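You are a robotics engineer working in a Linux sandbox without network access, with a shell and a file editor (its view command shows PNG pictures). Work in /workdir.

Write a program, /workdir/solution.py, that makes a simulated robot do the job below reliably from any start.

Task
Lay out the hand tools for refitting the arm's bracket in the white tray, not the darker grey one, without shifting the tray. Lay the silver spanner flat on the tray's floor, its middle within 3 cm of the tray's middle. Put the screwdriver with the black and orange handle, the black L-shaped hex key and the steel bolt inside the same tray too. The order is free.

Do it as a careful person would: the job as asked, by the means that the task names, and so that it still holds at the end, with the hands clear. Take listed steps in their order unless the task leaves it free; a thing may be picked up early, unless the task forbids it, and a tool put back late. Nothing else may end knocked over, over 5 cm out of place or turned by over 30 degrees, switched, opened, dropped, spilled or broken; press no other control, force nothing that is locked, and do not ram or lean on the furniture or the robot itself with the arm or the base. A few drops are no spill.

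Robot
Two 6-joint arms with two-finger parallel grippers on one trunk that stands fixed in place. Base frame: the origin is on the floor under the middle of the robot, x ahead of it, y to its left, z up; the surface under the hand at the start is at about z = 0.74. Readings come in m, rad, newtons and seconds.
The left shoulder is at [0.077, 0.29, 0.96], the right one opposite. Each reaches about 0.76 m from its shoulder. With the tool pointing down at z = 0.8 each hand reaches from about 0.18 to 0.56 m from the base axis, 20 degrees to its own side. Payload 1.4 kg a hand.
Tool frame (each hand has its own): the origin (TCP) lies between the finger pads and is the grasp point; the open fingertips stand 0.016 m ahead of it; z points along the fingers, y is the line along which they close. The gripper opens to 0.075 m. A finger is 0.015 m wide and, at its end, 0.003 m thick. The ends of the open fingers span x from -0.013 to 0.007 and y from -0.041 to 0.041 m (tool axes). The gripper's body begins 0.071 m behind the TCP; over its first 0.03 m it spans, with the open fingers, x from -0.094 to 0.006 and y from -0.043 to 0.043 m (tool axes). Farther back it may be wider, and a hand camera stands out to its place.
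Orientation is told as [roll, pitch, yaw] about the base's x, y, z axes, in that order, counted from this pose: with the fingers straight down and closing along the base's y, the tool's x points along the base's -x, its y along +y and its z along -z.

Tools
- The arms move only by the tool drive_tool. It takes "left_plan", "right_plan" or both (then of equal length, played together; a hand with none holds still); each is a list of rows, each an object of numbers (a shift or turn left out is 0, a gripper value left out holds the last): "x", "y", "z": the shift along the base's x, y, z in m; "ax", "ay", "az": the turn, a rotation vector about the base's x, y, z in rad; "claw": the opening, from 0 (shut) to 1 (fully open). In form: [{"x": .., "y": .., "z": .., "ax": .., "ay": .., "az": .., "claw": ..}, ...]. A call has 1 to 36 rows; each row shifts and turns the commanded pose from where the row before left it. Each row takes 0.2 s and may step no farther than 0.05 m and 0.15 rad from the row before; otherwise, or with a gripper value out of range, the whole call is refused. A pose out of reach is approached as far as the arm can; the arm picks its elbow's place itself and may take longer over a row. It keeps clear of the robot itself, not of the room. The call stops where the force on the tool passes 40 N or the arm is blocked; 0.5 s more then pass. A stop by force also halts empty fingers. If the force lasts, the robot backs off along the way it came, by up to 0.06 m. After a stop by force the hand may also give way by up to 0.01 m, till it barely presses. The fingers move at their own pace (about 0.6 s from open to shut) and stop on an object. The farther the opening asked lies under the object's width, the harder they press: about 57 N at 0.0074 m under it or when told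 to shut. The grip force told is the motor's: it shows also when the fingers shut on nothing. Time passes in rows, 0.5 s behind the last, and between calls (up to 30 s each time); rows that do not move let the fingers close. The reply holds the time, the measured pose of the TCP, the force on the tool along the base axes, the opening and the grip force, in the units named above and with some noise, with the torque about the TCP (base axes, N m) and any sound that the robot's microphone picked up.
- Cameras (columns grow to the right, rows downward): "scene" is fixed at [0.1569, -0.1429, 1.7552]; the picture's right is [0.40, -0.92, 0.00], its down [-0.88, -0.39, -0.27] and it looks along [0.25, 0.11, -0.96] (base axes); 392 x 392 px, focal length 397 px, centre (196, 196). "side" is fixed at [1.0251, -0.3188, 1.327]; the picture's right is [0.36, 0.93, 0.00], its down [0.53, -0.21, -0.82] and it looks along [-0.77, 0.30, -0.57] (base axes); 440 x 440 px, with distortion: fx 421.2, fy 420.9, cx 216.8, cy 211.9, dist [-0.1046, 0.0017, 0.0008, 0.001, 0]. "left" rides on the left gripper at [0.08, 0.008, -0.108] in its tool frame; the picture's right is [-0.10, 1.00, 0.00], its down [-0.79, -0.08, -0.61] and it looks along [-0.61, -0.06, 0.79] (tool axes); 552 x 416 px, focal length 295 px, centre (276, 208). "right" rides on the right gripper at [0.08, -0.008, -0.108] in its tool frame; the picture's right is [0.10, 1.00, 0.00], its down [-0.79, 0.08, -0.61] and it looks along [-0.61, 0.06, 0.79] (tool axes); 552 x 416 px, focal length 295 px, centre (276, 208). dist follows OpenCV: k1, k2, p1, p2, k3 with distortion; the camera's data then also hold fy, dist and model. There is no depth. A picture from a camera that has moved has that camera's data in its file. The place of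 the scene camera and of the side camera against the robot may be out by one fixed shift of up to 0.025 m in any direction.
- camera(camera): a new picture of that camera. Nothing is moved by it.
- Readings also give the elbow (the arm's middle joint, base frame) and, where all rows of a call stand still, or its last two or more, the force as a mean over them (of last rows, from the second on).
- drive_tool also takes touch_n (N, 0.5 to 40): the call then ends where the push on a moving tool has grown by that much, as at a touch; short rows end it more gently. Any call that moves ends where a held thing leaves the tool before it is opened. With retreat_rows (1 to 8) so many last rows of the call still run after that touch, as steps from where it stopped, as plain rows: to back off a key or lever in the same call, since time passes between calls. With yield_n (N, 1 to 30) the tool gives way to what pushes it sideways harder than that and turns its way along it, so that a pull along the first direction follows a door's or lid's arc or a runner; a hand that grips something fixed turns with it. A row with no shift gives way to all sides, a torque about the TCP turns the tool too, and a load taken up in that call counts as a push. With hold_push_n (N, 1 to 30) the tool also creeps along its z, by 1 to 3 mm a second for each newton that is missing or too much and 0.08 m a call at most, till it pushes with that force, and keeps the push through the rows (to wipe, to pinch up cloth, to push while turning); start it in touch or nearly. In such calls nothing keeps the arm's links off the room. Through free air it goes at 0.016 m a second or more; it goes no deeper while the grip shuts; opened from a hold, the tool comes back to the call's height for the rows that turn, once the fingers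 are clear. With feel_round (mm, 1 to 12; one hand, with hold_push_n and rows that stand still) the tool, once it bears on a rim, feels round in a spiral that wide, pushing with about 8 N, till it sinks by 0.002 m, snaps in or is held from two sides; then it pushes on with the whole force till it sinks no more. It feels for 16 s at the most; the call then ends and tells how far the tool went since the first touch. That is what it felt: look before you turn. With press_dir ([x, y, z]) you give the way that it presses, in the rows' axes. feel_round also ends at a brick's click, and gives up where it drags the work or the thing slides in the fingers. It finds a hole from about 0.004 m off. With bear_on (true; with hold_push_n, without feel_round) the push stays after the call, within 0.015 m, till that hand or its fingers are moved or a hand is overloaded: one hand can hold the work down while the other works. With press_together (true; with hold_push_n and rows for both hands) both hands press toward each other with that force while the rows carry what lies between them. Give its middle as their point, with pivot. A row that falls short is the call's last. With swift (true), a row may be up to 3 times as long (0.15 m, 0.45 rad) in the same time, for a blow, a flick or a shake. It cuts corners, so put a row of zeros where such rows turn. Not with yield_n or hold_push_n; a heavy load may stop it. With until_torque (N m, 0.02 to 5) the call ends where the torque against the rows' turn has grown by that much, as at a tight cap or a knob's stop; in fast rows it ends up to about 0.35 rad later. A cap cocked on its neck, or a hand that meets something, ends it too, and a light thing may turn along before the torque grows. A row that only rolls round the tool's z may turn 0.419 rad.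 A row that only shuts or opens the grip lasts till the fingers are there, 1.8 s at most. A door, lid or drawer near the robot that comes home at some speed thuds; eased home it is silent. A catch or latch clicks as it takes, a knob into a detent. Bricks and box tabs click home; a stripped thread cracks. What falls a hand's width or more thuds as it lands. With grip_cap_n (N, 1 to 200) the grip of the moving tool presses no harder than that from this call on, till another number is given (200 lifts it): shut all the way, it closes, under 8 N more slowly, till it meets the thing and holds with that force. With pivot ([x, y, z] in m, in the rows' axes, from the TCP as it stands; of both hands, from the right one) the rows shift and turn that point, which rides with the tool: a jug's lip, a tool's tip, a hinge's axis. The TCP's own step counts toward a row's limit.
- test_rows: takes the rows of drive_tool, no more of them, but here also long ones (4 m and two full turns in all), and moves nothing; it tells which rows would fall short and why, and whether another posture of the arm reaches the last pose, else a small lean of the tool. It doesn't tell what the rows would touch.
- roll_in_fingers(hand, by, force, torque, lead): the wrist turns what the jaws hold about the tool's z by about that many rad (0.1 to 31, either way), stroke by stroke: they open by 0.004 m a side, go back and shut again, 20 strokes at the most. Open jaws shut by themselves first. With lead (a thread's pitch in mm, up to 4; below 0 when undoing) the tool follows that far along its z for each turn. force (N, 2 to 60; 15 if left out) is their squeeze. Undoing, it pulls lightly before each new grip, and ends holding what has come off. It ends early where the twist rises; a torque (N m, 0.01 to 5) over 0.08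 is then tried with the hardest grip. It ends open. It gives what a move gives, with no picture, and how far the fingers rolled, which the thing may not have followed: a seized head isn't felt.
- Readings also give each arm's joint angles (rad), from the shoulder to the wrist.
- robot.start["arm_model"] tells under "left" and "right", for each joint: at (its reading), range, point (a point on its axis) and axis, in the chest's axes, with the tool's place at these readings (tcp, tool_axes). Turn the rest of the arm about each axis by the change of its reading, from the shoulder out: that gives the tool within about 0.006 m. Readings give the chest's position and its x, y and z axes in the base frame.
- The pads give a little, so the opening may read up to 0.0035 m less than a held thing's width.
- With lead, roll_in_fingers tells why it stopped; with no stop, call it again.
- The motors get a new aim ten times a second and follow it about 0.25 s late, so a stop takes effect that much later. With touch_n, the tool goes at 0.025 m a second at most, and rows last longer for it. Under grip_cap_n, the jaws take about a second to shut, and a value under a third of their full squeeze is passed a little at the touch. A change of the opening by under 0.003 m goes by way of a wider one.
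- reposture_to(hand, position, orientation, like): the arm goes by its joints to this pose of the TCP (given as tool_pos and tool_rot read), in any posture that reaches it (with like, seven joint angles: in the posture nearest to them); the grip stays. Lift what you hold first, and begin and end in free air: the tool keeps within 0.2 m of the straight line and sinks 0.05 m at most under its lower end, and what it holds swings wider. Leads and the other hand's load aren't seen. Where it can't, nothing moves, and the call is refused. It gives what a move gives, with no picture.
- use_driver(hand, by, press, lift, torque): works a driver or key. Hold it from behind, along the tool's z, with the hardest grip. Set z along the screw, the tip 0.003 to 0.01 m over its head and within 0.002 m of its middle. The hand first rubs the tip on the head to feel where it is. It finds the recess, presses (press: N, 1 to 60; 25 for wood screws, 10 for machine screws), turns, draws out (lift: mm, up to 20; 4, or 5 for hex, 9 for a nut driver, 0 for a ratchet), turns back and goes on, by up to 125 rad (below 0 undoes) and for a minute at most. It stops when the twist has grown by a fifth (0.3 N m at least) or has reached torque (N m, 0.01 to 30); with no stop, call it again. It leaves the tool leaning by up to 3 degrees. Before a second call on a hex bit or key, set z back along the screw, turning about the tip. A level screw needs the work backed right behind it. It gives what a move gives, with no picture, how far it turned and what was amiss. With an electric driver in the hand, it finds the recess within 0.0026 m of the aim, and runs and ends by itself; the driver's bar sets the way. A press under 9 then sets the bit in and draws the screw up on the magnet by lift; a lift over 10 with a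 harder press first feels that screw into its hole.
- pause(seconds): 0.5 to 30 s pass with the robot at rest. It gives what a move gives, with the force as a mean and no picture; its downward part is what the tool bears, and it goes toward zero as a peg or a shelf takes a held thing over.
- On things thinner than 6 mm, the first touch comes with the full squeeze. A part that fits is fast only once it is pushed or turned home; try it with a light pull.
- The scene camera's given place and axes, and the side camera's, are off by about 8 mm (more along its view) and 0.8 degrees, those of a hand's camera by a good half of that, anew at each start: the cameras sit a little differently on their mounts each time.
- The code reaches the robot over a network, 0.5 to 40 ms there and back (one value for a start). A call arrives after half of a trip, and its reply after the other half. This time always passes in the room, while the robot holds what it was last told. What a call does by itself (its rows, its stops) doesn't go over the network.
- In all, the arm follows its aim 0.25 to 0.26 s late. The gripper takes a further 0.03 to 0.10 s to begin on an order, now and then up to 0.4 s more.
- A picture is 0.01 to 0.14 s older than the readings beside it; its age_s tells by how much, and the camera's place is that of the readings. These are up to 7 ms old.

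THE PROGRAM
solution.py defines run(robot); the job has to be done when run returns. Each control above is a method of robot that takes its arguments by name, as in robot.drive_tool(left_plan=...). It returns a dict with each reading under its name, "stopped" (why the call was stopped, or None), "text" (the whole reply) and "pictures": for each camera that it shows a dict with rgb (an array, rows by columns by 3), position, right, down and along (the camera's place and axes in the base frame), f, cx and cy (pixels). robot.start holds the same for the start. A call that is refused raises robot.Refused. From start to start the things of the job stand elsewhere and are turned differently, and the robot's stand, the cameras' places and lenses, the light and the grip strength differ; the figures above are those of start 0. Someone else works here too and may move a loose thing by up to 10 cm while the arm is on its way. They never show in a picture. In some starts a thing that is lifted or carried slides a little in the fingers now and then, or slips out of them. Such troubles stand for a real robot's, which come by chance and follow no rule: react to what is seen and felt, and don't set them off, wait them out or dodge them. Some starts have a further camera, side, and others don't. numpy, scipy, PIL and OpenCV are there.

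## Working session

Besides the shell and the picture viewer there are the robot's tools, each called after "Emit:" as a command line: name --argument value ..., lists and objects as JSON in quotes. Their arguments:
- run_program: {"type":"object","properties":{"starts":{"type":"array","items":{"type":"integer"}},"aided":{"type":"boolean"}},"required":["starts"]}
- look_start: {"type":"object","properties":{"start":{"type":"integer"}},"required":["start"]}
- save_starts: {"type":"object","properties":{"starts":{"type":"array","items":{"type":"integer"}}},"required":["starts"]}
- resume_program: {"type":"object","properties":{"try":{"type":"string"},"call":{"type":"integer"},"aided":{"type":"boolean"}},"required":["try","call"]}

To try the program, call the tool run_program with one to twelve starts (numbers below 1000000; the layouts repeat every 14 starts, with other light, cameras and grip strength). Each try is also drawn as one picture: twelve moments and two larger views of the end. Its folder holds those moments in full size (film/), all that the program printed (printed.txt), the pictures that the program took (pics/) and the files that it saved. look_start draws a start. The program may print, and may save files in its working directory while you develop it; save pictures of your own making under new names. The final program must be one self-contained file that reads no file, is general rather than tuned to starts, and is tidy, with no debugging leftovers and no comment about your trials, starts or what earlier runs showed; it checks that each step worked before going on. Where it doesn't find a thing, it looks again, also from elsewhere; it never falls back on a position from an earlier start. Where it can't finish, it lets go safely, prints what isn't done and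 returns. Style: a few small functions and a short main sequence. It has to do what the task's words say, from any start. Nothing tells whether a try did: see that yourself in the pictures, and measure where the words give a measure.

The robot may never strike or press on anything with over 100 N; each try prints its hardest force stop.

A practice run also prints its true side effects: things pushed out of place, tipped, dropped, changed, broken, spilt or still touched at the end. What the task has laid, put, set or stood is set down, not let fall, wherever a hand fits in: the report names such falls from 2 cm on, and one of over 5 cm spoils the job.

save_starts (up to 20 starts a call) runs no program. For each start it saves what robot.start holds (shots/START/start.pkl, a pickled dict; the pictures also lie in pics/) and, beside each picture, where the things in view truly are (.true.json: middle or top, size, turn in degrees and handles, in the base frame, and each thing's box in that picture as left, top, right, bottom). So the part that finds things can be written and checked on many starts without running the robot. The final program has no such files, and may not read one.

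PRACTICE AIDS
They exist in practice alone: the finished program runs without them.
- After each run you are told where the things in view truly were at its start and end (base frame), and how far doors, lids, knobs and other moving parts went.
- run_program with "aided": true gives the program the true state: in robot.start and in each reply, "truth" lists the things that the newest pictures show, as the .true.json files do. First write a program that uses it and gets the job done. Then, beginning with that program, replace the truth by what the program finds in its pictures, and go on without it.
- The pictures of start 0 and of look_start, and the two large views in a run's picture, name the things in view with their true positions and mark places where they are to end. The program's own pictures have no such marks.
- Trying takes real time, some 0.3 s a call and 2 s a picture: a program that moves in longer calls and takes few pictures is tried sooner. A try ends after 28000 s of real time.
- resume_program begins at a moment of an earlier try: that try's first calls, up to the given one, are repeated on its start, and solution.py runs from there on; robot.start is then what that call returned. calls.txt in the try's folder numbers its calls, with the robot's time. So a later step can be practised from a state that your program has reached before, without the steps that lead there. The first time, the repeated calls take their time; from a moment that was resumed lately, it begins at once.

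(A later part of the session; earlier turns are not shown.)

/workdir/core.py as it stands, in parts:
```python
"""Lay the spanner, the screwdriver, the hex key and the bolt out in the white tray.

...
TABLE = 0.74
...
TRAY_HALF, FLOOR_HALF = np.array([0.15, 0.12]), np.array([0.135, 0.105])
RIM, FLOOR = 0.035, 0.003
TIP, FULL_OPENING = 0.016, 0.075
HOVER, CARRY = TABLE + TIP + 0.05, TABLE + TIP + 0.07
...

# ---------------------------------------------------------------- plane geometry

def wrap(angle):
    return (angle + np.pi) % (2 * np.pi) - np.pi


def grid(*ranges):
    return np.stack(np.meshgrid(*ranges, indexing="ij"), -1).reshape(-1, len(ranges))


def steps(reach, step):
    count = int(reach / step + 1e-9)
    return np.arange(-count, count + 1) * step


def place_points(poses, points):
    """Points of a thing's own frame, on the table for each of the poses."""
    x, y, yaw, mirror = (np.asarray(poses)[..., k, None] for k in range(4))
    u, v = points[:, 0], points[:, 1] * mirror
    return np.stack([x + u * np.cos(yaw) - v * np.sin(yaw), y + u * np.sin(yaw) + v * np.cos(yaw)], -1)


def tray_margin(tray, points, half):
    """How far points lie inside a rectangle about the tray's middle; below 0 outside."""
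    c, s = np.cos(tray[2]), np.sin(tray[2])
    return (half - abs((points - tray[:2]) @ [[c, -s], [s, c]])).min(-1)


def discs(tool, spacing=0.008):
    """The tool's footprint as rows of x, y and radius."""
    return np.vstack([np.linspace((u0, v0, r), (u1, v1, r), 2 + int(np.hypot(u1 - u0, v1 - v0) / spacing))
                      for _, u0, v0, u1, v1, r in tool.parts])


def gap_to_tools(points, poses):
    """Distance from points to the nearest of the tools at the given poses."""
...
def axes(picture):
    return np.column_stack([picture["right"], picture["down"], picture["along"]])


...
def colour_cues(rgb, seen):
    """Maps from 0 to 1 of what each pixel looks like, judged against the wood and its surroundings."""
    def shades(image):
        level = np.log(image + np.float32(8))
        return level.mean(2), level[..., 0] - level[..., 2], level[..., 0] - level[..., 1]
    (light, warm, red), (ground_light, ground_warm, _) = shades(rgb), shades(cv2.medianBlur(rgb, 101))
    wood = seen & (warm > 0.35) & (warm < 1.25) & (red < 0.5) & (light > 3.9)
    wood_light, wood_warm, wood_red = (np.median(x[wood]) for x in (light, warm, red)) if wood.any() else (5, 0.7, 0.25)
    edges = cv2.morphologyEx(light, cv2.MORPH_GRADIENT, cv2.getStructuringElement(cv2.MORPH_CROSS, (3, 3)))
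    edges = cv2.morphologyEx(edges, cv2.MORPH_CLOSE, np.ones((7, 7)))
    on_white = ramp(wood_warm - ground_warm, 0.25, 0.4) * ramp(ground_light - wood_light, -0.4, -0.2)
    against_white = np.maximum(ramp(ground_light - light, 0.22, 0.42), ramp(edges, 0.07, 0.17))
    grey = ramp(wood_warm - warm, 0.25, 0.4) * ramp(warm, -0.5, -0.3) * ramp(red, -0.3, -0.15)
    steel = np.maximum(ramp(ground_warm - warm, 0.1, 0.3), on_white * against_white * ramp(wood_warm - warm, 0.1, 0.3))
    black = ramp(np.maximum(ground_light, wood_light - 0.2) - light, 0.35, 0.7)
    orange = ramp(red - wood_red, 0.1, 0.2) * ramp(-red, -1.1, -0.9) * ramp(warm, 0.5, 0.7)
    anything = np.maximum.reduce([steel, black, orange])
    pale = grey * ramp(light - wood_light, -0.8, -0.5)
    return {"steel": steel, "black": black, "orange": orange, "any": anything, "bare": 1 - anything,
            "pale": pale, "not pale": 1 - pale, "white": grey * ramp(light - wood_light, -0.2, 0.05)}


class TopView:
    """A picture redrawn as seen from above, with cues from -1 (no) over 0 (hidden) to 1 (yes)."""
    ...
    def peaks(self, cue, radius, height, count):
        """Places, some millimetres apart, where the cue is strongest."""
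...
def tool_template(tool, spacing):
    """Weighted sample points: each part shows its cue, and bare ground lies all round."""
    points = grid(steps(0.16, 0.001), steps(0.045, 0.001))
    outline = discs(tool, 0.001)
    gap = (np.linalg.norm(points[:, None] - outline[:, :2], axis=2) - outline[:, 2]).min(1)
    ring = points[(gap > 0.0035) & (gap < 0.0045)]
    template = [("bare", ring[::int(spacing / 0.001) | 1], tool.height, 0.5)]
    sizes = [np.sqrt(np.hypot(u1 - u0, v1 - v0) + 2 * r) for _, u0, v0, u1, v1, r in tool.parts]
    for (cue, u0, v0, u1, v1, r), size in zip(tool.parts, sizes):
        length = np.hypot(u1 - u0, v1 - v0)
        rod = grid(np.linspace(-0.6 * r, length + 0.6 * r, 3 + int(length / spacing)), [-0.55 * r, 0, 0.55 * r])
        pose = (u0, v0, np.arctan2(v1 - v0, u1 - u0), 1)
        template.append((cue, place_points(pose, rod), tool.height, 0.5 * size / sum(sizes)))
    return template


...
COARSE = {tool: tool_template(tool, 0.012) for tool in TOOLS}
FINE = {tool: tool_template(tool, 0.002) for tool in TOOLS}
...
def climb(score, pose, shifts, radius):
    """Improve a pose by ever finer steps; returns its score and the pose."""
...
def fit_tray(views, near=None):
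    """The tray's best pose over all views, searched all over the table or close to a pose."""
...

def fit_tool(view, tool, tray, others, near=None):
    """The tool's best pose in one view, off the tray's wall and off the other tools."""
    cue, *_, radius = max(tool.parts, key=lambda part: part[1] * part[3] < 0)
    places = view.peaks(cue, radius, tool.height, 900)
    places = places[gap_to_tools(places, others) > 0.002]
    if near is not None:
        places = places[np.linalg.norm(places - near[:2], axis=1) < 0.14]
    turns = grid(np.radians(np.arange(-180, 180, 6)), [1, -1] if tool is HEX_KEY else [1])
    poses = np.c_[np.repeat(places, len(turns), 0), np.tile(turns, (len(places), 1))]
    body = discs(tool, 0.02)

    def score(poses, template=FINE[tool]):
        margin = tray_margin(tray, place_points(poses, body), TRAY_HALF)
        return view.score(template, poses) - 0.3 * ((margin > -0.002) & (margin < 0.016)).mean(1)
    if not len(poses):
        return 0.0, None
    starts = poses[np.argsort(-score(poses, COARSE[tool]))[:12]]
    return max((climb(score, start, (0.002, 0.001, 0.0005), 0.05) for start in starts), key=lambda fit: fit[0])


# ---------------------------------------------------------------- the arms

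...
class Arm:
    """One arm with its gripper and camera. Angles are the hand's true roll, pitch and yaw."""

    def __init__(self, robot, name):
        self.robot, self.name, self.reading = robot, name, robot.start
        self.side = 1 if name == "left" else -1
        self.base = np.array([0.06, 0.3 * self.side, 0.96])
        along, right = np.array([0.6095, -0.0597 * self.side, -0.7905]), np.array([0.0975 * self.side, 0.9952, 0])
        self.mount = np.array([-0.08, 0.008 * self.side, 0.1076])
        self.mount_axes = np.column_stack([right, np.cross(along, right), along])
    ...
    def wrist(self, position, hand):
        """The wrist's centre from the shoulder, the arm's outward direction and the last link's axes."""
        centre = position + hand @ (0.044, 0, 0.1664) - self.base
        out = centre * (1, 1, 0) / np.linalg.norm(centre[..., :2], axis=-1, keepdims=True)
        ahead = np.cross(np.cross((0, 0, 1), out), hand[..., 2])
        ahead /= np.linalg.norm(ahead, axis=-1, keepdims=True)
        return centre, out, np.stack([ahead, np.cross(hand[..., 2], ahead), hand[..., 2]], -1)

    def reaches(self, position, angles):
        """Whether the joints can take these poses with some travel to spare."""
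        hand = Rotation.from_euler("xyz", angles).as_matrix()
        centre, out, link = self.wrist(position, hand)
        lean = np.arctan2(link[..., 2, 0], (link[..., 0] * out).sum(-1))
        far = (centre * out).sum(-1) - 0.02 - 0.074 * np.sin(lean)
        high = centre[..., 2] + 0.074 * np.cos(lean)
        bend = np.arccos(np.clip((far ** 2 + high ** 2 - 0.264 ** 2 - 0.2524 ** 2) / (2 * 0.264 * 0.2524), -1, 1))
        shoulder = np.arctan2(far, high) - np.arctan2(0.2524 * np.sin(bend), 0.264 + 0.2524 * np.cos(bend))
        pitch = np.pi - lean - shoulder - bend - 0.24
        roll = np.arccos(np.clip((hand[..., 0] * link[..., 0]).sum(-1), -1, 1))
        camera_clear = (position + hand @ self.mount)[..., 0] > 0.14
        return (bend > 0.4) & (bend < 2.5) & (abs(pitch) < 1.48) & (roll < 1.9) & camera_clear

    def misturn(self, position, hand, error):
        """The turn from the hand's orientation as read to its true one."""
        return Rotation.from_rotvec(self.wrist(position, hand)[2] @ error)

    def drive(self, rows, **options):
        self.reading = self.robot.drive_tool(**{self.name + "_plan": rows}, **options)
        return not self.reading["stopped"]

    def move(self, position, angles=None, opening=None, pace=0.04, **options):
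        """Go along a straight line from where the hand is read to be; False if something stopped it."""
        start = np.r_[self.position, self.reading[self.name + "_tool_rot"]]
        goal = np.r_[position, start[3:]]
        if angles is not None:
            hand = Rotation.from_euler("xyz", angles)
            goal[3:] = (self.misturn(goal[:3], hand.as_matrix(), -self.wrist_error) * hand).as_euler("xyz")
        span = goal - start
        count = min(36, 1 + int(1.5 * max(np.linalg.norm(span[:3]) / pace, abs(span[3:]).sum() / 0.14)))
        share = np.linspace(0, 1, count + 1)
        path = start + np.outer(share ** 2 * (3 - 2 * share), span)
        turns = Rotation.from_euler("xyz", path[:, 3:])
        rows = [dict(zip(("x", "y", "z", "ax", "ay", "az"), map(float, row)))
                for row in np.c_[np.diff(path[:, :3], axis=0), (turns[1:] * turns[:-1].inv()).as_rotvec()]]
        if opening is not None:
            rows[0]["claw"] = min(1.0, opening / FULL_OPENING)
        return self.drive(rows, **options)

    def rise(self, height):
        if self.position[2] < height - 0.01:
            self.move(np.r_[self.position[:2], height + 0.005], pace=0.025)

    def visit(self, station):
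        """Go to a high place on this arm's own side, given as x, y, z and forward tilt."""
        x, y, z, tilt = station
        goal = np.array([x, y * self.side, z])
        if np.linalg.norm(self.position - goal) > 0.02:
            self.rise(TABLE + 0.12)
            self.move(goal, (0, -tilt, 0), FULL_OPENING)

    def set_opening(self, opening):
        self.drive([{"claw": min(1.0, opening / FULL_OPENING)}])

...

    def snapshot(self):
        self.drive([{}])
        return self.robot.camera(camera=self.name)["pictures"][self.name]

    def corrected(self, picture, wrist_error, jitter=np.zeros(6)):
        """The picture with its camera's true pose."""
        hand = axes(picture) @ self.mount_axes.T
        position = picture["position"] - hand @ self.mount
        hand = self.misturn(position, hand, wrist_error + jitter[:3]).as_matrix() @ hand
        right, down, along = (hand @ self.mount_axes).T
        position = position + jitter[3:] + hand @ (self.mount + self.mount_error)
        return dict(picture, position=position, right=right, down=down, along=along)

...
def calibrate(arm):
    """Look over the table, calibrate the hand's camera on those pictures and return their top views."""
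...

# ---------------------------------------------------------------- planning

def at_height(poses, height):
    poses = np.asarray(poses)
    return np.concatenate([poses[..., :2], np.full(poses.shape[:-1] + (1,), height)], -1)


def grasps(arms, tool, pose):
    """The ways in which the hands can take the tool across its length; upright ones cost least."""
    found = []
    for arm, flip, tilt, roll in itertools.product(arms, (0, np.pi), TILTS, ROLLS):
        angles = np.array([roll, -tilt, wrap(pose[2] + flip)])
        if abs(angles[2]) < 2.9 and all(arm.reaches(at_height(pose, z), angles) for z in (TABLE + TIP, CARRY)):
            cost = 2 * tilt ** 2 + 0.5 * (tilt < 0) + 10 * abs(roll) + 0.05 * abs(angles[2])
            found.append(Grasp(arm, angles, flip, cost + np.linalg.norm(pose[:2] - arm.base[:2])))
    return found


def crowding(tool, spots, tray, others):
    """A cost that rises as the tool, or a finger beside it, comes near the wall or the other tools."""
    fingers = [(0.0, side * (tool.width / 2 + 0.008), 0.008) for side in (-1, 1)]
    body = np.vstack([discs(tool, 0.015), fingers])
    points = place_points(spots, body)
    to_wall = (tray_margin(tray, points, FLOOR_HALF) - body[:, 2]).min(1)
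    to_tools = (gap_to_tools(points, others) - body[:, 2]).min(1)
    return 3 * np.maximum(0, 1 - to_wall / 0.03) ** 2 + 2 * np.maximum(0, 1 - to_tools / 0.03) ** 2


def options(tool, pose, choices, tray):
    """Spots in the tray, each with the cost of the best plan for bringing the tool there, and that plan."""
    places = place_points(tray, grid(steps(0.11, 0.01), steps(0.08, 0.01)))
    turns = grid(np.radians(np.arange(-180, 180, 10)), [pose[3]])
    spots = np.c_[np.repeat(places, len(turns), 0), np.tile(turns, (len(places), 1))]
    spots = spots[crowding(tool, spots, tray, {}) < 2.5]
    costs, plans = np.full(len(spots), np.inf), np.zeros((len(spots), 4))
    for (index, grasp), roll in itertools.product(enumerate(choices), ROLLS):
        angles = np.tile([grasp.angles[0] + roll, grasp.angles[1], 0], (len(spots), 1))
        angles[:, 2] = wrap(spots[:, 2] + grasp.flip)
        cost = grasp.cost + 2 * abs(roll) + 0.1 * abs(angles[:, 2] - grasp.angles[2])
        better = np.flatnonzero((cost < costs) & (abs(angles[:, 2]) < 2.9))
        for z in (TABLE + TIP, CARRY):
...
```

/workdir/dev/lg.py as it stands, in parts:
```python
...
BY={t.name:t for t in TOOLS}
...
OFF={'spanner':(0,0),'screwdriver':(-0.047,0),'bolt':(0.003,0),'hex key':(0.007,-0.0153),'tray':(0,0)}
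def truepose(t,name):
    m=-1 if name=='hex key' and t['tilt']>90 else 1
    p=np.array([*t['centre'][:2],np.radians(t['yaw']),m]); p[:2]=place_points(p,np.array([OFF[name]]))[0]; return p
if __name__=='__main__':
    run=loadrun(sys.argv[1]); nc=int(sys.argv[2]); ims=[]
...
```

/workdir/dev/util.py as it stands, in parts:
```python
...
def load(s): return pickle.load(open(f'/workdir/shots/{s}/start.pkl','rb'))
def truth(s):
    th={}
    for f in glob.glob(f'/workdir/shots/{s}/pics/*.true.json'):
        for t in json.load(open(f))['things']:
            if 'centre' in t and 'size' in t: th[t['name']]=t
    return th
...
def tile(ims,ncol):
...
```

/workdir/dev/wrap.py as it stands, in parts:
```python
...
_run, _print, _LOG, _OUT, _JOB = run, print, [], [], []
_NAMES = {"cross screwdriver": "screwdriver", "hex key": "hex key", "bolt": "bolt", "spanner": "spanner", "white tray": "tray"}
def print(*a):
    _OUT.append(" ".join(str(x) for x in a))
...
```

View /workdir/dev/m1.png

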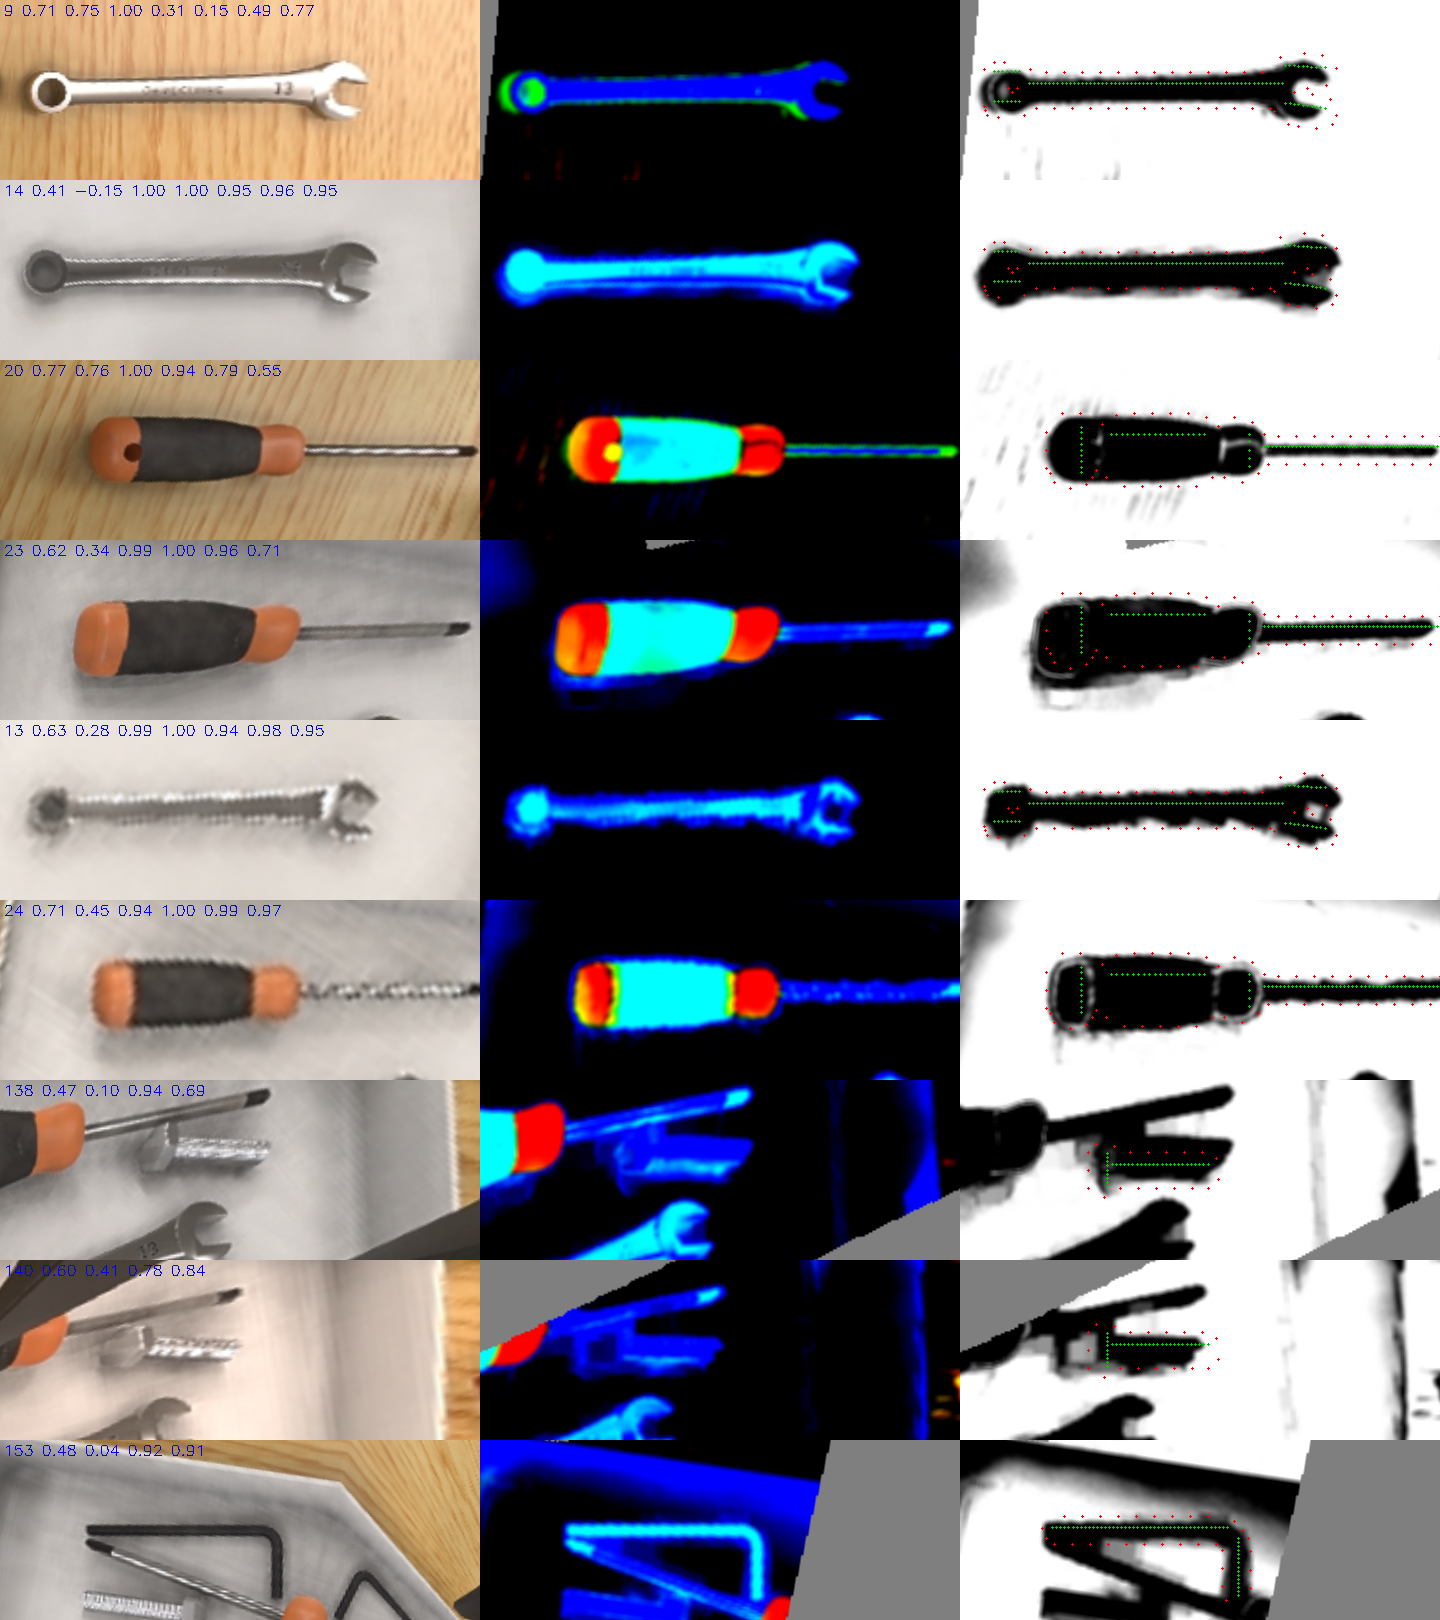

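```bash
cd /workdir && cp core.py dev/core_v1.py && python3 - <<'E'
s=open('core.py').read()

# ---- constants
a=s.index('TIP, FULL_OPENING'); b=s.index('# ---------------------------------------------------------------- plane geometry')
s=s[:a]+'''TIP, FULL_OPENING, PLAY = 0.016, 0.075, 0.022
LOW = TABLE + TIP
HOVER, CARRY = LOW + 0.05, LOW + 0.07
TILTS, ROLLS = np.radians([0, 10, 18, 25, 32, -12]), np.radians([0, 12, -12])
SURE, FAIR = 0.7, 0.55

# Places from which a hand looks: x, y toward its own side, z and forward tilt.
PARK = (0.27, 0.36, 0.99, 0.0)
SURVEY = ((0.25, 0.17, 0.99, 0.0), (0.39, 0.15, 0.96, 0.0), (0.43, 0.33, 0.95, 0.0), PARK)
FAR_SURVEY = ((0.50, 0.10, 0.93, 0.45), (0.57, 0.28, 0.92, 0.5), (0.55, 0.42, 0.92, 0.5), (0.40, 0.42, 0.96, 0.0))

# A tool's x runs along it, and grips are places on that line. Its parts are rods: cue, two ends, radius.
Tool = namedtuple("Tool", "name height width grips around parts")
SPANNER = Tool("spanner", 0.005, 0.012, (0, -0.022, 0.022, -0.042, 0.042), "bare", (
    ("steel", -0.062, 0, 0.062, 0, 0.006), ("any", -0.076, 0, -0.075, 0, 0.011), ("any", 0.070, 0, 0.071, 0, 0.0125)))
SCREWDRIVER = Tool("screwdriver", 0.0155, 0.032, (0,), "not black", (
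    ("black", -0.016, 0, 0.014, 0, 0.015), ("orange", -0.044, -0.006, -0.044, 0.006, 0.010),
    ("orange", 0.039, -0.002, 0.039, 0.002, 0.010), ("any", 0.054, 0, 0.147, 0, 0.0028)))
HEX_KEY = Tool("hex key", 0.0025, 0.005, (0, -0.02), "not black", (
    ("black", -0.052, 0, 0.032, 0, 0.0027), ("black", 0.038, 0.006, 0.038, 0.031, 0.0027)))
BOLT = Tool("bolt", 0.008, 0.010, (0,), "bare", (
    ("steel", -0.021, 0, 0.021, 0, 0.005), ("steel", -0.0285, -0.006, -0.0285, 0.006, 0.0037)))
TOOLS = (SPANNER, SCREWDRIVER, HEX_KEY, BOLT)

Grasp = namedtuple("Grasp", "arm offset flip tilt roll")


class Setback(Exception):
    """A step did not work."""


'''+s[b:]

s=s.replace('''    edges = cv2.morphologyEx(edges, cv2.MORPH_CLOSE, np.ones((7, 7)))
''','''    edges = cv2.erode(cv2.dilate(edges, np.ones((5, 5))), np.ones((9, 9)))
''')
s=s.replace('''    return {"steel": steel, "black": black, "orange": orange, "any": anything, "bare": 1 - anything,
            "pale": pale,''','''    return {"steel": steel, "black": black, "orange": orange, "any": anything, "bare": 1 - anything,
            "not black": 1 - black, "pale": pale,''')

# ---- templates
s=s.replace('''    ring = points[(gap > 0.0035) & (gap < 0.0045)]
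    template = [("bare", ring[::int(spacing / 0.001) | 1], tool.height, 0.5)]
''','''    template = [(tool.around, points[abs(gap - ring) < 0.0005][::int(spacing / 0.001) | 1], tool.height, weight)
                for ring, weight in ((0.003, 0.15), (0.007, 0.35))]
''')
a=s.index('def fit_tool('); b=s.index('# ---------------------------------------------------------------- the arms')
s=s[:a]+'''def distance(poses, pose):
    """How far poses are from a pose, with a turn counted at an arm of 10 cm."""
    return np.linalg.norm(wrap(poses - pose) * (1, 1, 0.1, 1), axis=-1)


def fit_tool(view, tool, tray, others, expected=None):
    """The tool's best pose in one view, off the tray's wall and the other tools, favouring the expected one."""
    cue, *_, radius = tool.parts[0]
    places = view.peaks(cue, radius, tool.height, 900)
    turns = grid(np.radians(np.arange(-180, 180, 6)), [1, -1] if tool is HEX_KEY else [1])
    poses = combine(places[gap_to_tools(places, others) > 0.002], turns)
    body = discs(tool, 0.02)

    def score(poses, template=FINE[tool]):
        margin = tray_margin(tray, place_points(poses, body), TRAY_HALF)
        return view.score(template, poses) - 0.3 * ((margin > -0.002) & (margin < 0.012)).mean(1)
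    starts = list(poses[np.argsort(-score(poses, COARSE[tool]))[:12]])
    fits = [climb(score, start, (0.002, 0.001, 0.0005), 0.05) for start in starts]
    if expected is not None:
        agreement, pose = climb(score, expected, (0.005, 0.003, 0.002, 0.001, 0.0005), 0.05)
        fits.append((agreement + 0.1, pose))
    return max(fits, key=lambda fit: fit[0], default=(0, None))


'''+s[b:]
s=s.replace('''def place_points(poses, points):''','''def combine(places, turns):
    return np.c_[np.repeat(places, len(turns), 0), np.tile(turns, (len(places), 1))]


def at_height(poses, height):
    return np.concatenate([poses[..., :2], np.full(poses.shape[:-1] + (1,), height)], -1)


def place_points(poses, points):''')

# ---- arm
a=s.index('    def reaches(self'); b=s.index('    def snapshot(self')
s=s[:a]+'''    def misturn(self, position, hand, error):
        """The hand turned by an error that is fixed in the arm's last link."""
        link = self.wrist(position, hand)[2]
        return link @ Rotation.from_rotvec(error).as_matrix() @ link.swapaxes(-1, -2) @ hand

    def strain(self, position, true_hand):
        """A cost that rises as the arm stretches out, and is infinite near the end of a joint's travel."""
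        cost = np.where((position + true_hand @ self.mount)[..., 0] > 0.12, 0, np.inf)
        for hand in (true_hand, self.misturn(position, true_hand, -self.wrist_error)):
            centre, out, link = self.wrist(position, hand)
            lean = np.arctan2(link[..., 2, 0], (link[..., 0] * out).sum(-1))
            far = (centre * out).sum(-1) - 0.02 - 0.074 * np.sin(lean)
            high = centre[..., 2] + 0.074 * np.cos(lean)
            bend = np.arccos(np.clip((far ** 2 + high ** 2 - 0.264 ** 2 - 0.2524 ** 2) / (2 * 0.264 * 0.2524), -1, 1))
            shoulder = np.arctan2(far, high) - np.arctan2(0.2524 * np.sin(bend), 0.264 + 0.2524 * np.cos(bend))
            pitch = np.pi - lean - shoulder - bend - 0.24
            roll = np.arccos(np.clip((hand[..., 0] * link[..., 0]).sum(-1), -1, 1))
            free = (bend > 0.5) & (bend < 2.6) & (abs(pitch) < 1.5) & (roll < 1.95) & (hand[..., 0, 0] > -0.9)
            cost = cost + np.where(free, 2 * np.maximum(0, 1 - bend) ** 2, np.inf)
        return cost

    def drive(self, rows):
        for first in range(0, len(rows), 36):
            self.reading = self.robot.drive_tool(**{self.name + "_plan": rows[first:first + 36]})
            if self.reading["stopped"]:
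                raise Setback(f"the {self.name} hand was stopped")

    def move(self, position, hand=None, opening=None, pace=0.04):
        """Go smoothly along a straight line from where the hand is read to be."""
        start = np.r_[self.position, self.reading[self.name + "_tool_rot"]]
        goal = np.r_[position, start[3:]]
        if hand is not None:
            goal[3:] = Rotation.from_matrix(self.misturn(goal[:3], hand, -self.wrist_error)).as_euler("xyz")
        span = goal - start
        share = np.linspace(0, 1, 2 + int(1.5 * max(np.linalg.norm(span[:3]) / pace, abs(span[3:]).sum() / 0.14)))
        path = start + np.outer(share ** 2 * (3 - 2 * share), span)
        turns = Rotation.from_euler("xyz", path[:, 3:])
        rows = [dict(zip(("x", "y", "z", "ax", "ay", "az"), map(float, row)))
                for row in np.c_[np.diff(path[:, :3], axis=0), (turns[1:] * turns[:-1].inv()).as_rotvec()]]
        if opening is not None:
            rows[0]["claw"] = opening / FULL_OPENING
        self.drive(rows)

    def rise(self, height):
        for _ in range(3):
            if self.position[2] < height - 0.005:
                self.move(at_height(self.position, height), pace=0.025)

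    def visit(self, station):
        x, y, z, tilt = station
        goal = np.array([x, y * self.side, z])
        if np.linalg.norm(self.position - goal) > 0.02:
            self.rise(CARRY)
            self.move(goal, Rotation.from_euler("y", -tilt).as_matrix(), FULL_OPENING)

    def set_opening(self, opening):
        self.drive([{"claw": opening / FULL_OPENING}])

    def lower(self, target, hand=None):
        """Step down until the soft arm no longer follows; returns how far over the target that is."""
        stalls, left = 0, self.position[2] - target[2]
        while stalls < (3 if left < 0.006 else 4) and left > -0.012:
            step = 0.003 if stalls else float(np.clip(left / 3, 0.003, 0.012))
            if left > 0.007 and not stalls:
                self.move(target + (0, 0, left - step), hand)
            else:
                self.drive([{"z": -step}])
            sunk, left = left - (self.position[2] - target[2]), self.position[2] - target[2]
            stalls = stalls + 1 if sunk < 0.35 * step else 0
        return left

'''+s[b:]
s=s.replace("hand = self.misturn(position, hand, wrist_error + jitter[:3]).as_matrix() @ hand","hand = self.misturn(position, hand, wrist_error + jitter[:3])")
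s=s.replace("self.drive([{}])\n        return self.robot.camera","self.drive([{}, {}])\n        return self.robot.camera")
s=s.replace('''"""One arm with its gripper and camera. Angles are the hand's true roll, pitch and yaw."""''','''"""One arm with its gripper and camera. A hand is the matrix of the hand frame's true axes."""''')

a=s.index('# ---------------------------------------------------------------- planning')
s=s[:a]+'''# ---------------------------------------------------------------- planning

def hand_at(grasp, poses, height):
    """The position and the axes of a hand that grasps a tool lying at these poses."""
    position = at_height(place_points(poses, np.array([(grasp.offset, 0)]))[..., 0, :], height)
    heading = Rotation.from_rotvec(np.multiply.outer(poses[..., 2] + grasp.flip, (0, 0, 1)))
    return position, heading.as_matrix() @ Rotation.from_euler("yx", (-grasp.tilt, grasp.roll)).as_matrix()


def crowding(body, poses, tray, others):
    """A cost that rises as a body of discs comes near the tray's wall or the other tools."""
    points = place_points(poses, body)
    to_wall = np.maximum(tray_margin(tray, points, FLOOR_HALF), -tray_margin(tray, points, TRAY_HALF))
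    to_wall, to_tools = ((gap - body[:, 2]).min(-1) for gap in (to_wall, gap_to_tools(points, others)))
    return 3 * np.maximum(0, 1 - to_wall / 0.025) ** 2 + 2 * np.maximum(0, 1 - to_tools / 0.025) ** 2


def effort(tool, grasp, poses, tray, others):
    """The cost of having a hand at a tool that lies at these poses: its lean, its reach and its fingers' room."""
    cost = grasp.tilt ** 2 + 0.5 * (grasp.tilt < 0) + 5 * abs(grasp.offset) + abs(grasp.roll)
    cost = cost + sum(grasp.arm.strain(*hand_at(grasp, poses, height)) for height in (LOW, CARRY))
    along = grasp.offset + np.cos(grasp.flip) * np.array([-0.012, 0.006, 0.024])
    fingers = grid(along, np.array([-0.5, 0.5]) * (tool.width + PLAY), [0.005])
    cost[np.isfinite(cost)] += 0.5 * crowding(fingers, poses[np.isfinite(cost)], tray, others)
    return cost


def grasps(arms, tool, pose, tray, others):
    """The ways of taking the tool across its length, with their costs, the best first."""
    ways = itertools.starmap(Grasp, itertools.product(arms, tool.grips, (0, np.pi), TILTS, ROLLS))
    found = [(effort(tool, grasp, pose[None], tray, others)[0] + 10 * abs(grasp.roll)
              + np.linalg.norm(pose[:2] - grasp.arm.base[:2]), grasp) for grasp in ways]
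    return sorted((way for way in found if np.isfinite(way[0])), key=lambda way: way[0])


def spots_for(tool, pose, tray, others):
    """The poses in which the tool could lie in the tray, and their costs."""
    half = (0.01, 0.01) if tool is SPANNER else FLOOR_HALF - 0.03
    places = place_points(tray, grid(steps(half[0], 0.01), steps(half[1], 0.01)))
    spots = combine(places, grid(np.radians(np.arange(-180, 180, 10)), [pose[3]]))
    spots = spots[tray_margin(tray, place_points(spots, discs(tool)), FLOOR_HALF).min(1) > 0.008]
    costs = crowding(discs(tool, 0.012), spots, tray, others) + np.linalg.norm(spots[:, :2] - pose[:2], axis=1)
    costs += 0.1 * abs(wrap(spots[:, 2] - pose[2]))
    return spots, costs + 100 * (tool is SPANNER) * np.linalg.norm(spots[:, :2] - tray[:2], axis=1)


def routes(tool, ways, spots, costs, tray, others, slack=0):
    """For the spots within slack of the best: the whole cost, the grasp at the start and at the end."""
    totals, best = np.full(len(spots), np.inf), np.empty((len(spots), 2), object)
    for (cost, grasp), roll in itertools.product(ways, ROLLS):
        turned, bounds = grasp._replace(roll=roll), cost + costs + abs(roll - grasp.roll)
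        rivals = np.flatnonzero(bounds < np.minimum(totals, totals.min() + slack))
        if len(rivals):
            whole = bounds[rivals] + effort(tool, turned, spots[rivals], tray, others)
            for k, total in zip(rivals, whole):
                if total < totals[k]:
                    totals[k], best[k, 0], best[k, 1] = total, grasp, turned
    return totals, best


# ---------------------------------------------------------------- the job

class Job:
    """What is known of the tray and the tools, and the steps that change it."""

    def __init__(self, robot):
        self.robot, self.arms = robot, [Arm(robot, "right"), Arm(robot, "left")]
        self.tray, self.poses, self.scene_shift = None, {}, np.zeros(3)

    def others(self, tool):
        return {other: pose for other, pose in self.poses.items() if other is not tool}

    def in_tray(self, tool):
        body = discs(tool)
        return (tray_margin(self.tray, place_points(self.poses[tool], body), TRAY_HALF) - body[:, 2]).min() > 0.002

    def is_laid(self, tool):
        return tool in self.poses and self.in_tray(tool) and (
            tool is not SPANNER or np.linalg.norm(self.poses[tool][:2] - self.tray[:2]) < 0.021)

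    def park(self, but=None):
        for arm in self.arms:
            if arm is not but:
                arm.visit(PARK)

    def scene_view(self):
        self.park()
        picture = self.robot.camera(camera="scene")["pictures"]["scene"]
        return TopView(dict(picture, position=picture["position"] + self.scene_shift))

    def all_views(self):
        """Views of the table, taken as they are asked for, the likeliest first."""
        for stations in (SURVEY[1::-1], SURVEY[2:], FAR_SURVEY):
            for arm in self.arms:
                self.park(but=arm)
                for station in stations:
                    arm.visit(station)
                    yield arm.view()
            yield self.scene_view()

    def survey(self):
        self.park()
        views = [view for arm in self.arms for view in calibrate(arm)]
        score, in_scene = fit_tray([self.scene_view()])
        total, self.tray = fit_tray(views, in_scene if score > FAIR else None)
        print("tray", score, in_scene, total, self.tray)
        if score > FAIR:
            self.scene_shift[:2] = (self.tray - in_scene)[:2]
        self.find(TOOLS, itertools.chain(views, self.all_views()))

    def find(self, tools, views):
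        """Look through views until the tools are found for sure; those that aren't seen become unknown."""
        scores = dict.fromkeys(tools, FAIR)
        expected = {tool: self.poses.pop(tool, None) for tool in tools}
        for view in views:
            for tool in tools:
                if scores[tool] < SURE:
                    others = {other: pose for other, pose in self.others(tool).items() if scores.get(other, 1) > SURE}
                    score, pose = fit_tool(view, tool, self.tray, others, expected[tool])
                    print("fit", tool.name, round(score, 2), pose)
                    if score > scores[tool]:
                        scores[tool], self.poses[tool] = score, pose
            if min(scores.values()) > SURE:
                break

    def look_at(self, arm, tool):
        """Find the tool again in a picture of this hand; returns how far it is from where it was thought to be."""
        expected = self.poses[tool]
        self.find([tool], [arm.view(area=(expected[:2] - 0.28, expected[:2] + 0.28))])
        if tool not in self.poses:
            raise Setback("it is not where it was expected")
        return distance(self.poses[tool], expected)

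    def look_from_above(self, tool, grasp):
        position, hand = hand_at(grasp, self.poses[tool], LOW)
        grasp.arm.rise(CARRY)
        grasp.arm.move(position + hand @ (-0.03, 0, 0.1), hand, FULL_OPENING)
        return self.look_at(grasp.arm, tool)

    def room_for_screwdriver(self, spanner_spots):
        """What it would cost to bring the screwdriver, for each way of laying the spanner."""
        if SCREWDRIVER not in self.poses or self.is_laid(SCREWDRIVER):
            return 0
        pose = self.poses[SCREWDRIVER]
        spots, costs = spots_for(SCREWDRIVER, pose, self.tray, {})
        ways = grasps(self.arms, SCREWDRIVER, pose, self.tray, {})
        totals = np.minimum(routes(SCREWDRIVER, ways, spots, costs, self.tray, {}, np.inf)[0], 10)
        best = np.argsort(totals)[:400]
        return [(totals[best] + crowding(discs(SCREWDRIVER, 0.02), spots[best], self.tray, {SPANNER: spanner})).min()
                for spanner in spanner_spots]

    def plan(self, tool, held=None):
        """The best grasp, the spot in the tray, and the grasp as it is when the tool is set down there."""
        pose, others = self.poses[tool], self.others(tool)
        ways = [(0, held)] if held else grasps(self.arms, tool, pose, self.tray, others)
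        spots, costs = spots_for(tool, pose, self.tray, others)
        if tool is SPANNER:
            costs += self.room_for_screwdriver(spots)
        totals, best = routes(tool, ways, spots, costs, self.tray, others)
        if not np.isfinite(totals.min()):
            raise Setback("no hand can bring it to the tray")
        k = totals.argmin()
        print("plan", tool.name, best[k, 0].arm.name, "cost", totals[k].round(2), best[k, 0].offset, np.degrees(best[k, 0][2:]).round(), np.degrees(best[k, 1].roll).round(), spots[k])
        return best[k, 0], spots[k], best[k, 1]

    def approach(self, tool):
        """Bring a hand over the tool, following it if it has moved; returns the grasp."""
        for _ in range(4):
            grasp = self.plan(tool)[0]
            self.park(but=grasp.arm)
            if self.look_from_above(tool, grasp) < 0.02:
                grasp.arm.move(*hand_at(grasp, self.poses[tool], HOVER), tool.width + PLAY)
                if self.look_at(grasp.arm, tool) < 0.01:
                    return grasp
        raise Setback("it does not stay in one place")

    def check_hold(self, arm, tool):
        if not max(0.001, tool.width - 0.008) < arm.opening < tool.width + 0.006:
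            raise Setback("it is not in the fingers")

    def pick(self, tool, grasp):
        arm = grasp.arm
        left = arm.lower(*hand_at(grasp, self.poses[tool], LOW + FLOOR * self.in_tray(tool)))
        print("down", round(left, 4))
        if left > 0.008:
            raise Setback("the fingers met something above the table")
        arm.drive([{"z": 0.004}])
        arm.set_opening(0)
        self.check_hold(arm, tool)
        arm.rise(CARRY)
        self.check_hold(arm, tool)

    def put(self, tool, held):
        arm = held.arm
        _, spot, grasp = self.plan(tool, held)
        arm.move(*hand_at(grasp, spot, CARRY), pace=0.03)
        self.check_hold(arm, tool)
        print("tray", fit_tray([arm.view()], self.tray), self.tray)
        left = arm.lower(*hand_at(grasp, spot, LOW + FLOOR))
        print("landed", round(left, 4))
        self.check_hold(arm, tool)
        arm.drive([{"z": 0.004}])
        arm.set_opening(tool.width + 0.014)
        self.poses[tool] = spot
        self.look_from_above(tool, grasp._replace(offset=0))

    def let_go(self):
        """Set down whatever a hand still holds, and lift the hands clear."""
        for arm in self.arms:
            if arm.reading[arm.name + "_gripper_force"] > 5 and arm.opening > 0.001:
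                arm.lower(at_height(arm.position, LOW))
                arm.set_opening(min(FULL_OPENING, arm.opening + 0.014))
            arm.rise(CARRY)

    def transfer(self, tool):
        try:
            if tool in self.poses:
                grasp = self.approach(tool)
                self.pick(tool, grasp)
                self.put(tool, grasp)
                return
        except Setback as trouble:
            print(f"{tool.name}: {trouble}")
            self.let_go()
        self.find([tool], self.all_views())


def run(robot):
    job = Job(robot)
    job.survey()
    for _ in range(2):
        for tool in TOOLS:
            for _ in range(3):
                if not job.is_laid(tool):
                    job.transfer(tool)
        job.find(TOOLS, job.all_views())
        if all(job.is_laid(tool) for tool in TOOLS):
            break
    job.park()
    print("not done:", [tool.name for tool in TOOLS if not job.is_laid(tool)])
'''
open('core.py','w').write(s)
E
cat > dev/pl.py <<'E'
from lg import *
from util import truth
N={'cross screwdriver':'screwdriver','white tray':'tray'}
def layout(s):
    th={N.get(n,n):t for n,t in truth(s).items()}
    return {n:truepose(t,n) for n,t in th.items() if n in OFF},th
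if __name__=='__main__':
  ims=[]
  for s in map(int,sys.argv[1:]) if sys.argv[1:] else range(14):
    P,th=layout(s)
    class Rb: start=load(s)
    job=Job(Rb); job.tray=P['tray']; job.poses={BY[n]:p for n,p in P.items() if n in BY}
    for a in job.arms: a.wrist_error=np.radians([1,-2.5,1])
    im=np.full((330,480,3),255,np.uint8); px=lambda p:(int((0.6-p[1])*400),int((0.9-p[0])*400))
    def draw(t,p,c):
        for q,r in zip(place_points(p,discs(t,.003)),discs(t,.003)[:,2]): cv2.circle(im,px(q),max(1,int(r*400)),c,-1)
    for h in(TRAY_HALF,FLOOR_HALF): cv2.polylines(im,[np.array([px(q) for q in place_points(job.tray,np.array([(-1,-1),(-1,1),(1,1),(1,-1)])*h)])],True,(0,0,0))
    for n,t in th.items():
        if n not in OFF: cv2.circle(im,px(t['centre']),int(max(t['size'][:2])*200),(200,200,200),1)
    print('layout',s,job.tray); t0=time.time()
    for t,c in zip(TOOLS,((255,0,0),(0,128,255),(0,0,0),(0,160,0))):
        if t not in job.poses: print('unknown',t.name); continue
        draw(t,job.poses[t],c)
        try:
            g,spot,g2=job.plan(t); job.poses[t]=spot; draw(t,spot,c)
            p,h=hand_at(g2,spot,LOW); cv2.line(im,px(p),px(p+h@g.arm.mount),(0,0,255) if g.arm.side<0 else (255,0,255),1)
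        except Setback as e: print('FAIL',t.name,e)
    print(round(time.time()-t0,1)); cv2.putText(im,str(s),(5,20),0,.7,(0,0,255),2); ims.append(im)
  cv2.imwrite('/workdir/dev/m1.png',tile(ims,4))
E
cd dev && python3 pl.py
```

```text
layout 0 [0.495 0.017 1.571 1.   ]
plan spanner right cost 2.31 0 [ 0. 32.  0.] 0.0 [0.495 0.017 1.222 1.   ]
plan screwdriver left cost 0.82 0 [0. 0. 0.] 0.0 [ 0.445  0.067 -1.745  1.   ]
plan hex key right cost 1.25 0 [180.  25.   0.] 0.0 [ 0.525 -0.043 -2.269  1.   ]
plan bolt left cost 1.91 0 [0. 0. 0.] -12.0 [0.565 0.097 1.571 1.   ]
2.1
layout 1 [ 0.49  -0.072  1.414  1.   ]
plan spanner right cost 2.26 0 [ 0. 18.  0.] 0.0 [ 0.49  -0.072  1.222  1.   ]
plan screwdriver left cost 1.45 0 [ 0. 25.  0.] 0.0 [ 0.45  -0.005 -1.745  1.   ]
plan hex key right cost 0.8 0 [ 0. 18.  0.] 0.0 [ 0.52  -0.138  0.873  1.   ]
plan bolt right cost 1.84 0 [ 0. 32.  0.] 0.0 [ 0.546 -0.04   1.047  1.   ]
2.0
layout 2 [0.546 0.026 1.431 1.   ]
plan spanner right cost 3.1 -0.042 [ 0. 32.  0.] 0.0 [0.546 0.026 1.047 1.   ]
plan screwdriver left cost 1.26 0 [180.   0.   0.] -12.0 [ 0.503  0.082 -1.92   1.   ]
plan hex key right cost 1.66 0 [180.  32.   0.] 0.0 [ 0.567 -0.038 -2.443  1.   ]
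plan bolt left cost 2.69 0 [180.   0.   0.] 12.0 [0.559 0.115 1.047 1.   ]
2.4
layout 3 [ 0.535 -0.021 -1.484  1.   ]
plan spanner right cost 3.0 0 [ 0. 25.  0.] -12.0 [ 0.535 -0.021  1.222  1.   ]
plan screwdriver left cost 1.28 0 [180.   0.   0.] -12.0 [ 0.49   0.035 -1.745  1.   ]
plan hex key right cost 1.38 0 [180.  32.   0.] 0.0 [ 0.57  -0.078 -2.443  1.   ]
plan bolt left cost 2.53 0 [ 0. 32.  0.] 0.0 [0.566 0.082 0.    1.   ]
2.3
layout 4 [ 0.592 -0.059 -1.484  1.   ]
plan spanner right cost 4.73 -0.042 [ 0. 32.  0.] -12.0 [ 0.592 -0.059  1.396  1.   ]
plan screwdriver left cost 2.03 0 [ 0. 32.  0.] 12.0 [ 0.537 -0.004 -1.571  1.   ]
plan hex key right cost 2.44 0 [ 0. 32.  0.] 0.0 [ 0.621 -0.157  0.175  1.   ]
plan bolt right cost 3.54 0 [ 0. 32.  0.] -12.0 [ 0.626 -0.106  1.047  1.   ]
3.1
layout 5 [ 0.473 -0.056 -1.798  1.   ]
plan spanner right cost 1.92 0 [ 0. 18.  0.] 0.0 [ 0.473 -0.056  1.047  1.   ]
plan screwdriver left cost 0.87 0 [180.   0.   0.] 0.0 [ 0.436  0.004 -1.92   1.   ]
plan hex key right cost 0.66 0 [0. 0. 0.] 0.0 [ 0.496 -0.133 -1.571  1.   ]
plan bolt right cost 1.39 0 [180.  32.   0.] 0.0 [ 0.536 -0.05  -2.094  1.   ]
2.1
layout 6 [ 0.55  -0.08  -1.571  1.   ]
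plan spanner right cost 3.14 0.022 [0. 0. 0.] 12.0 [ 0.55  -0.08  -1.571  1.   ]
plan screwdriver left cost 1.87 0 [ 0. 25.  0.] 12.0 [ 0.5   -0.03  -1.571  1.   ]
plan hex key right cost 1.86 0 [180.  32.   0.] -12.0 [ 0.6   -0.14  -2.094  1.   ]
plan bolt right cost 2.58 0 [ 0. 32.  0.] -12.0 [ 0.6   -0.06   1.047  1.   ]
2.6
layout 7 [ 0.545 -0.05   1.78   1.   ]
plan spanner right cost 3.26 0 [ 0. 25.  0.] -12.0 [ 0.545 -0.05   1.571  1.   ]
plan screwdriver left cost 1.39 0 [ 0. 25.  0.] 0.0 [ 0.484 -0.002 -1.396  1.   ]
plan hex key right cost 1.67 0 [ 0. 32.  0.] 0.0 [ 0.603 -0.13   0.524  1.   ]
plan bolt left cost 2.45 0 [ 0. 32.  0.] 12.0 [ 0.587  0.041 -1.047  1.   ]
2.5
layout 8 [ 0.528 -0.019 -1.449  1.   ]
plan spanner right cost 2.58 0 [0. 0. 0.] 12.0 [ 0.528 -0.019 -1.396  1.   ]
plan screwdriver left cost 1.33 0 [ 0. 18.  0.] 0.0 [ 0.462  0.023 -1.396  1.   ]
plan hex key right cost 1.75 0 [ 0. 32.  0.] 0.0 [ 0.589 -0.102  0.524  1.   ]
plan bolt left cost 1.57 0 [180.  32.   0.] 0.0 [0.567 0.076 2.967 1.   ]
2.3
layout 9 [ 0.51  -0.046 -1.78   1.   ]
plan spanner right cost 2.4 0 [ 0. 25.  0.] 0.0 [ 0.51  -0.046  1.047  1.   ]
plan screwdriver left cost 1.29 0 [180.   0.   0.] -12.0 [ 0.471  0.013 -1.92   1.   ]
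plan hex key right cost 1.05 0 [180.  25.   0.] 0.0 [ 0.537 -0.113 -2.618  1.   ]
plan bolt right cost 2.11 0 [180.  32.   0.] 0.0 [ 0.559 -0.056 -2.618  1.   ]
2.1
layout 10 [ 0.55  -0.03  -1.571  1.   ]
plan spanner right cost 3.3 -0.022 [ 0. 32.  0.] 0.0 [ 0.55  -0.03   1.047  1.   ]
plan screwdriver left cost 1.57 0 [180.   0.   0.] -12.0 [ 0.5    0.02  -1.745  1.   ]
plan hex key right cost 1.39 0 [180.  32.   0.] 0.0 [ 0.58  -0.09  -2.618  1.   ]
plan bolt left cost 2.63 0 [180.  32.   0.] 0.0 [ 0.57   0.07  -3.142  1.   ]
2.5
layout 11 [0.534 0.036 0.    1.   ]
plan spanner right cost 3.32 -0.042 [ 0. 32.  0.] 0.0 [0.534 0.036 0.    1.   ]
plan screwdriver left cost 1.61 0 [180.  32.   0.] 0.0 [ 0.574  0.086 -3.142  1.   ]
plan hex key right cost 1.0 0 [180.   0.   0.] 0.0 [ 0.474 -0.024 -0.524  1.   ]
plan bolt right cost 2.95 0 [ 0. 32.  0.] 0.0 [ 0.574 -0.024  0.524  1.   ]
2.2
layout 12 [0.569 0.005 1.571 1.   ]
plan spanner right cost 3.35 -0.022 [ 0. 32.  0.] -12.0 [0.569 0.005 1.222 1.   ]
plan screwdriver left cost 1.17 0 [180.   0.   0.] -12.0 [ 0.519  0.055 -1.745  1.   ]
plan hex key right cost 1.77 0 [ 0. 32.  0.] 0.0 [ 0.589 -0.085  0.349  1.   ]
plan bolt left cost 3.1 0 [ 0. 32.  0.] 0.0 [0.589 0.105 0.    1.   ]
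2.5
layout 13 [ 0.491 -0.059  0.017  1.   ]
plan spanner right cost 2.35 0 [ 0. 18.  0.] 0.0 [ 0.491 -0.059 -0.175  1.   ]
plan screwdriver left cost 1.58 0 [180.  32.   0.] 0.0 [ 0.53  -0.008  2.967  1.   ]
plan hex key right cost 0.49 0 [180.   0.   0.] 0.0 [ 0.432 -0.11   2.618  1.   ]
plan bolt right cost 0.97 0 [180.  18.   0.] 0.0 [ 0.522 -0.118 -3.142  1.   ]
2.0
```

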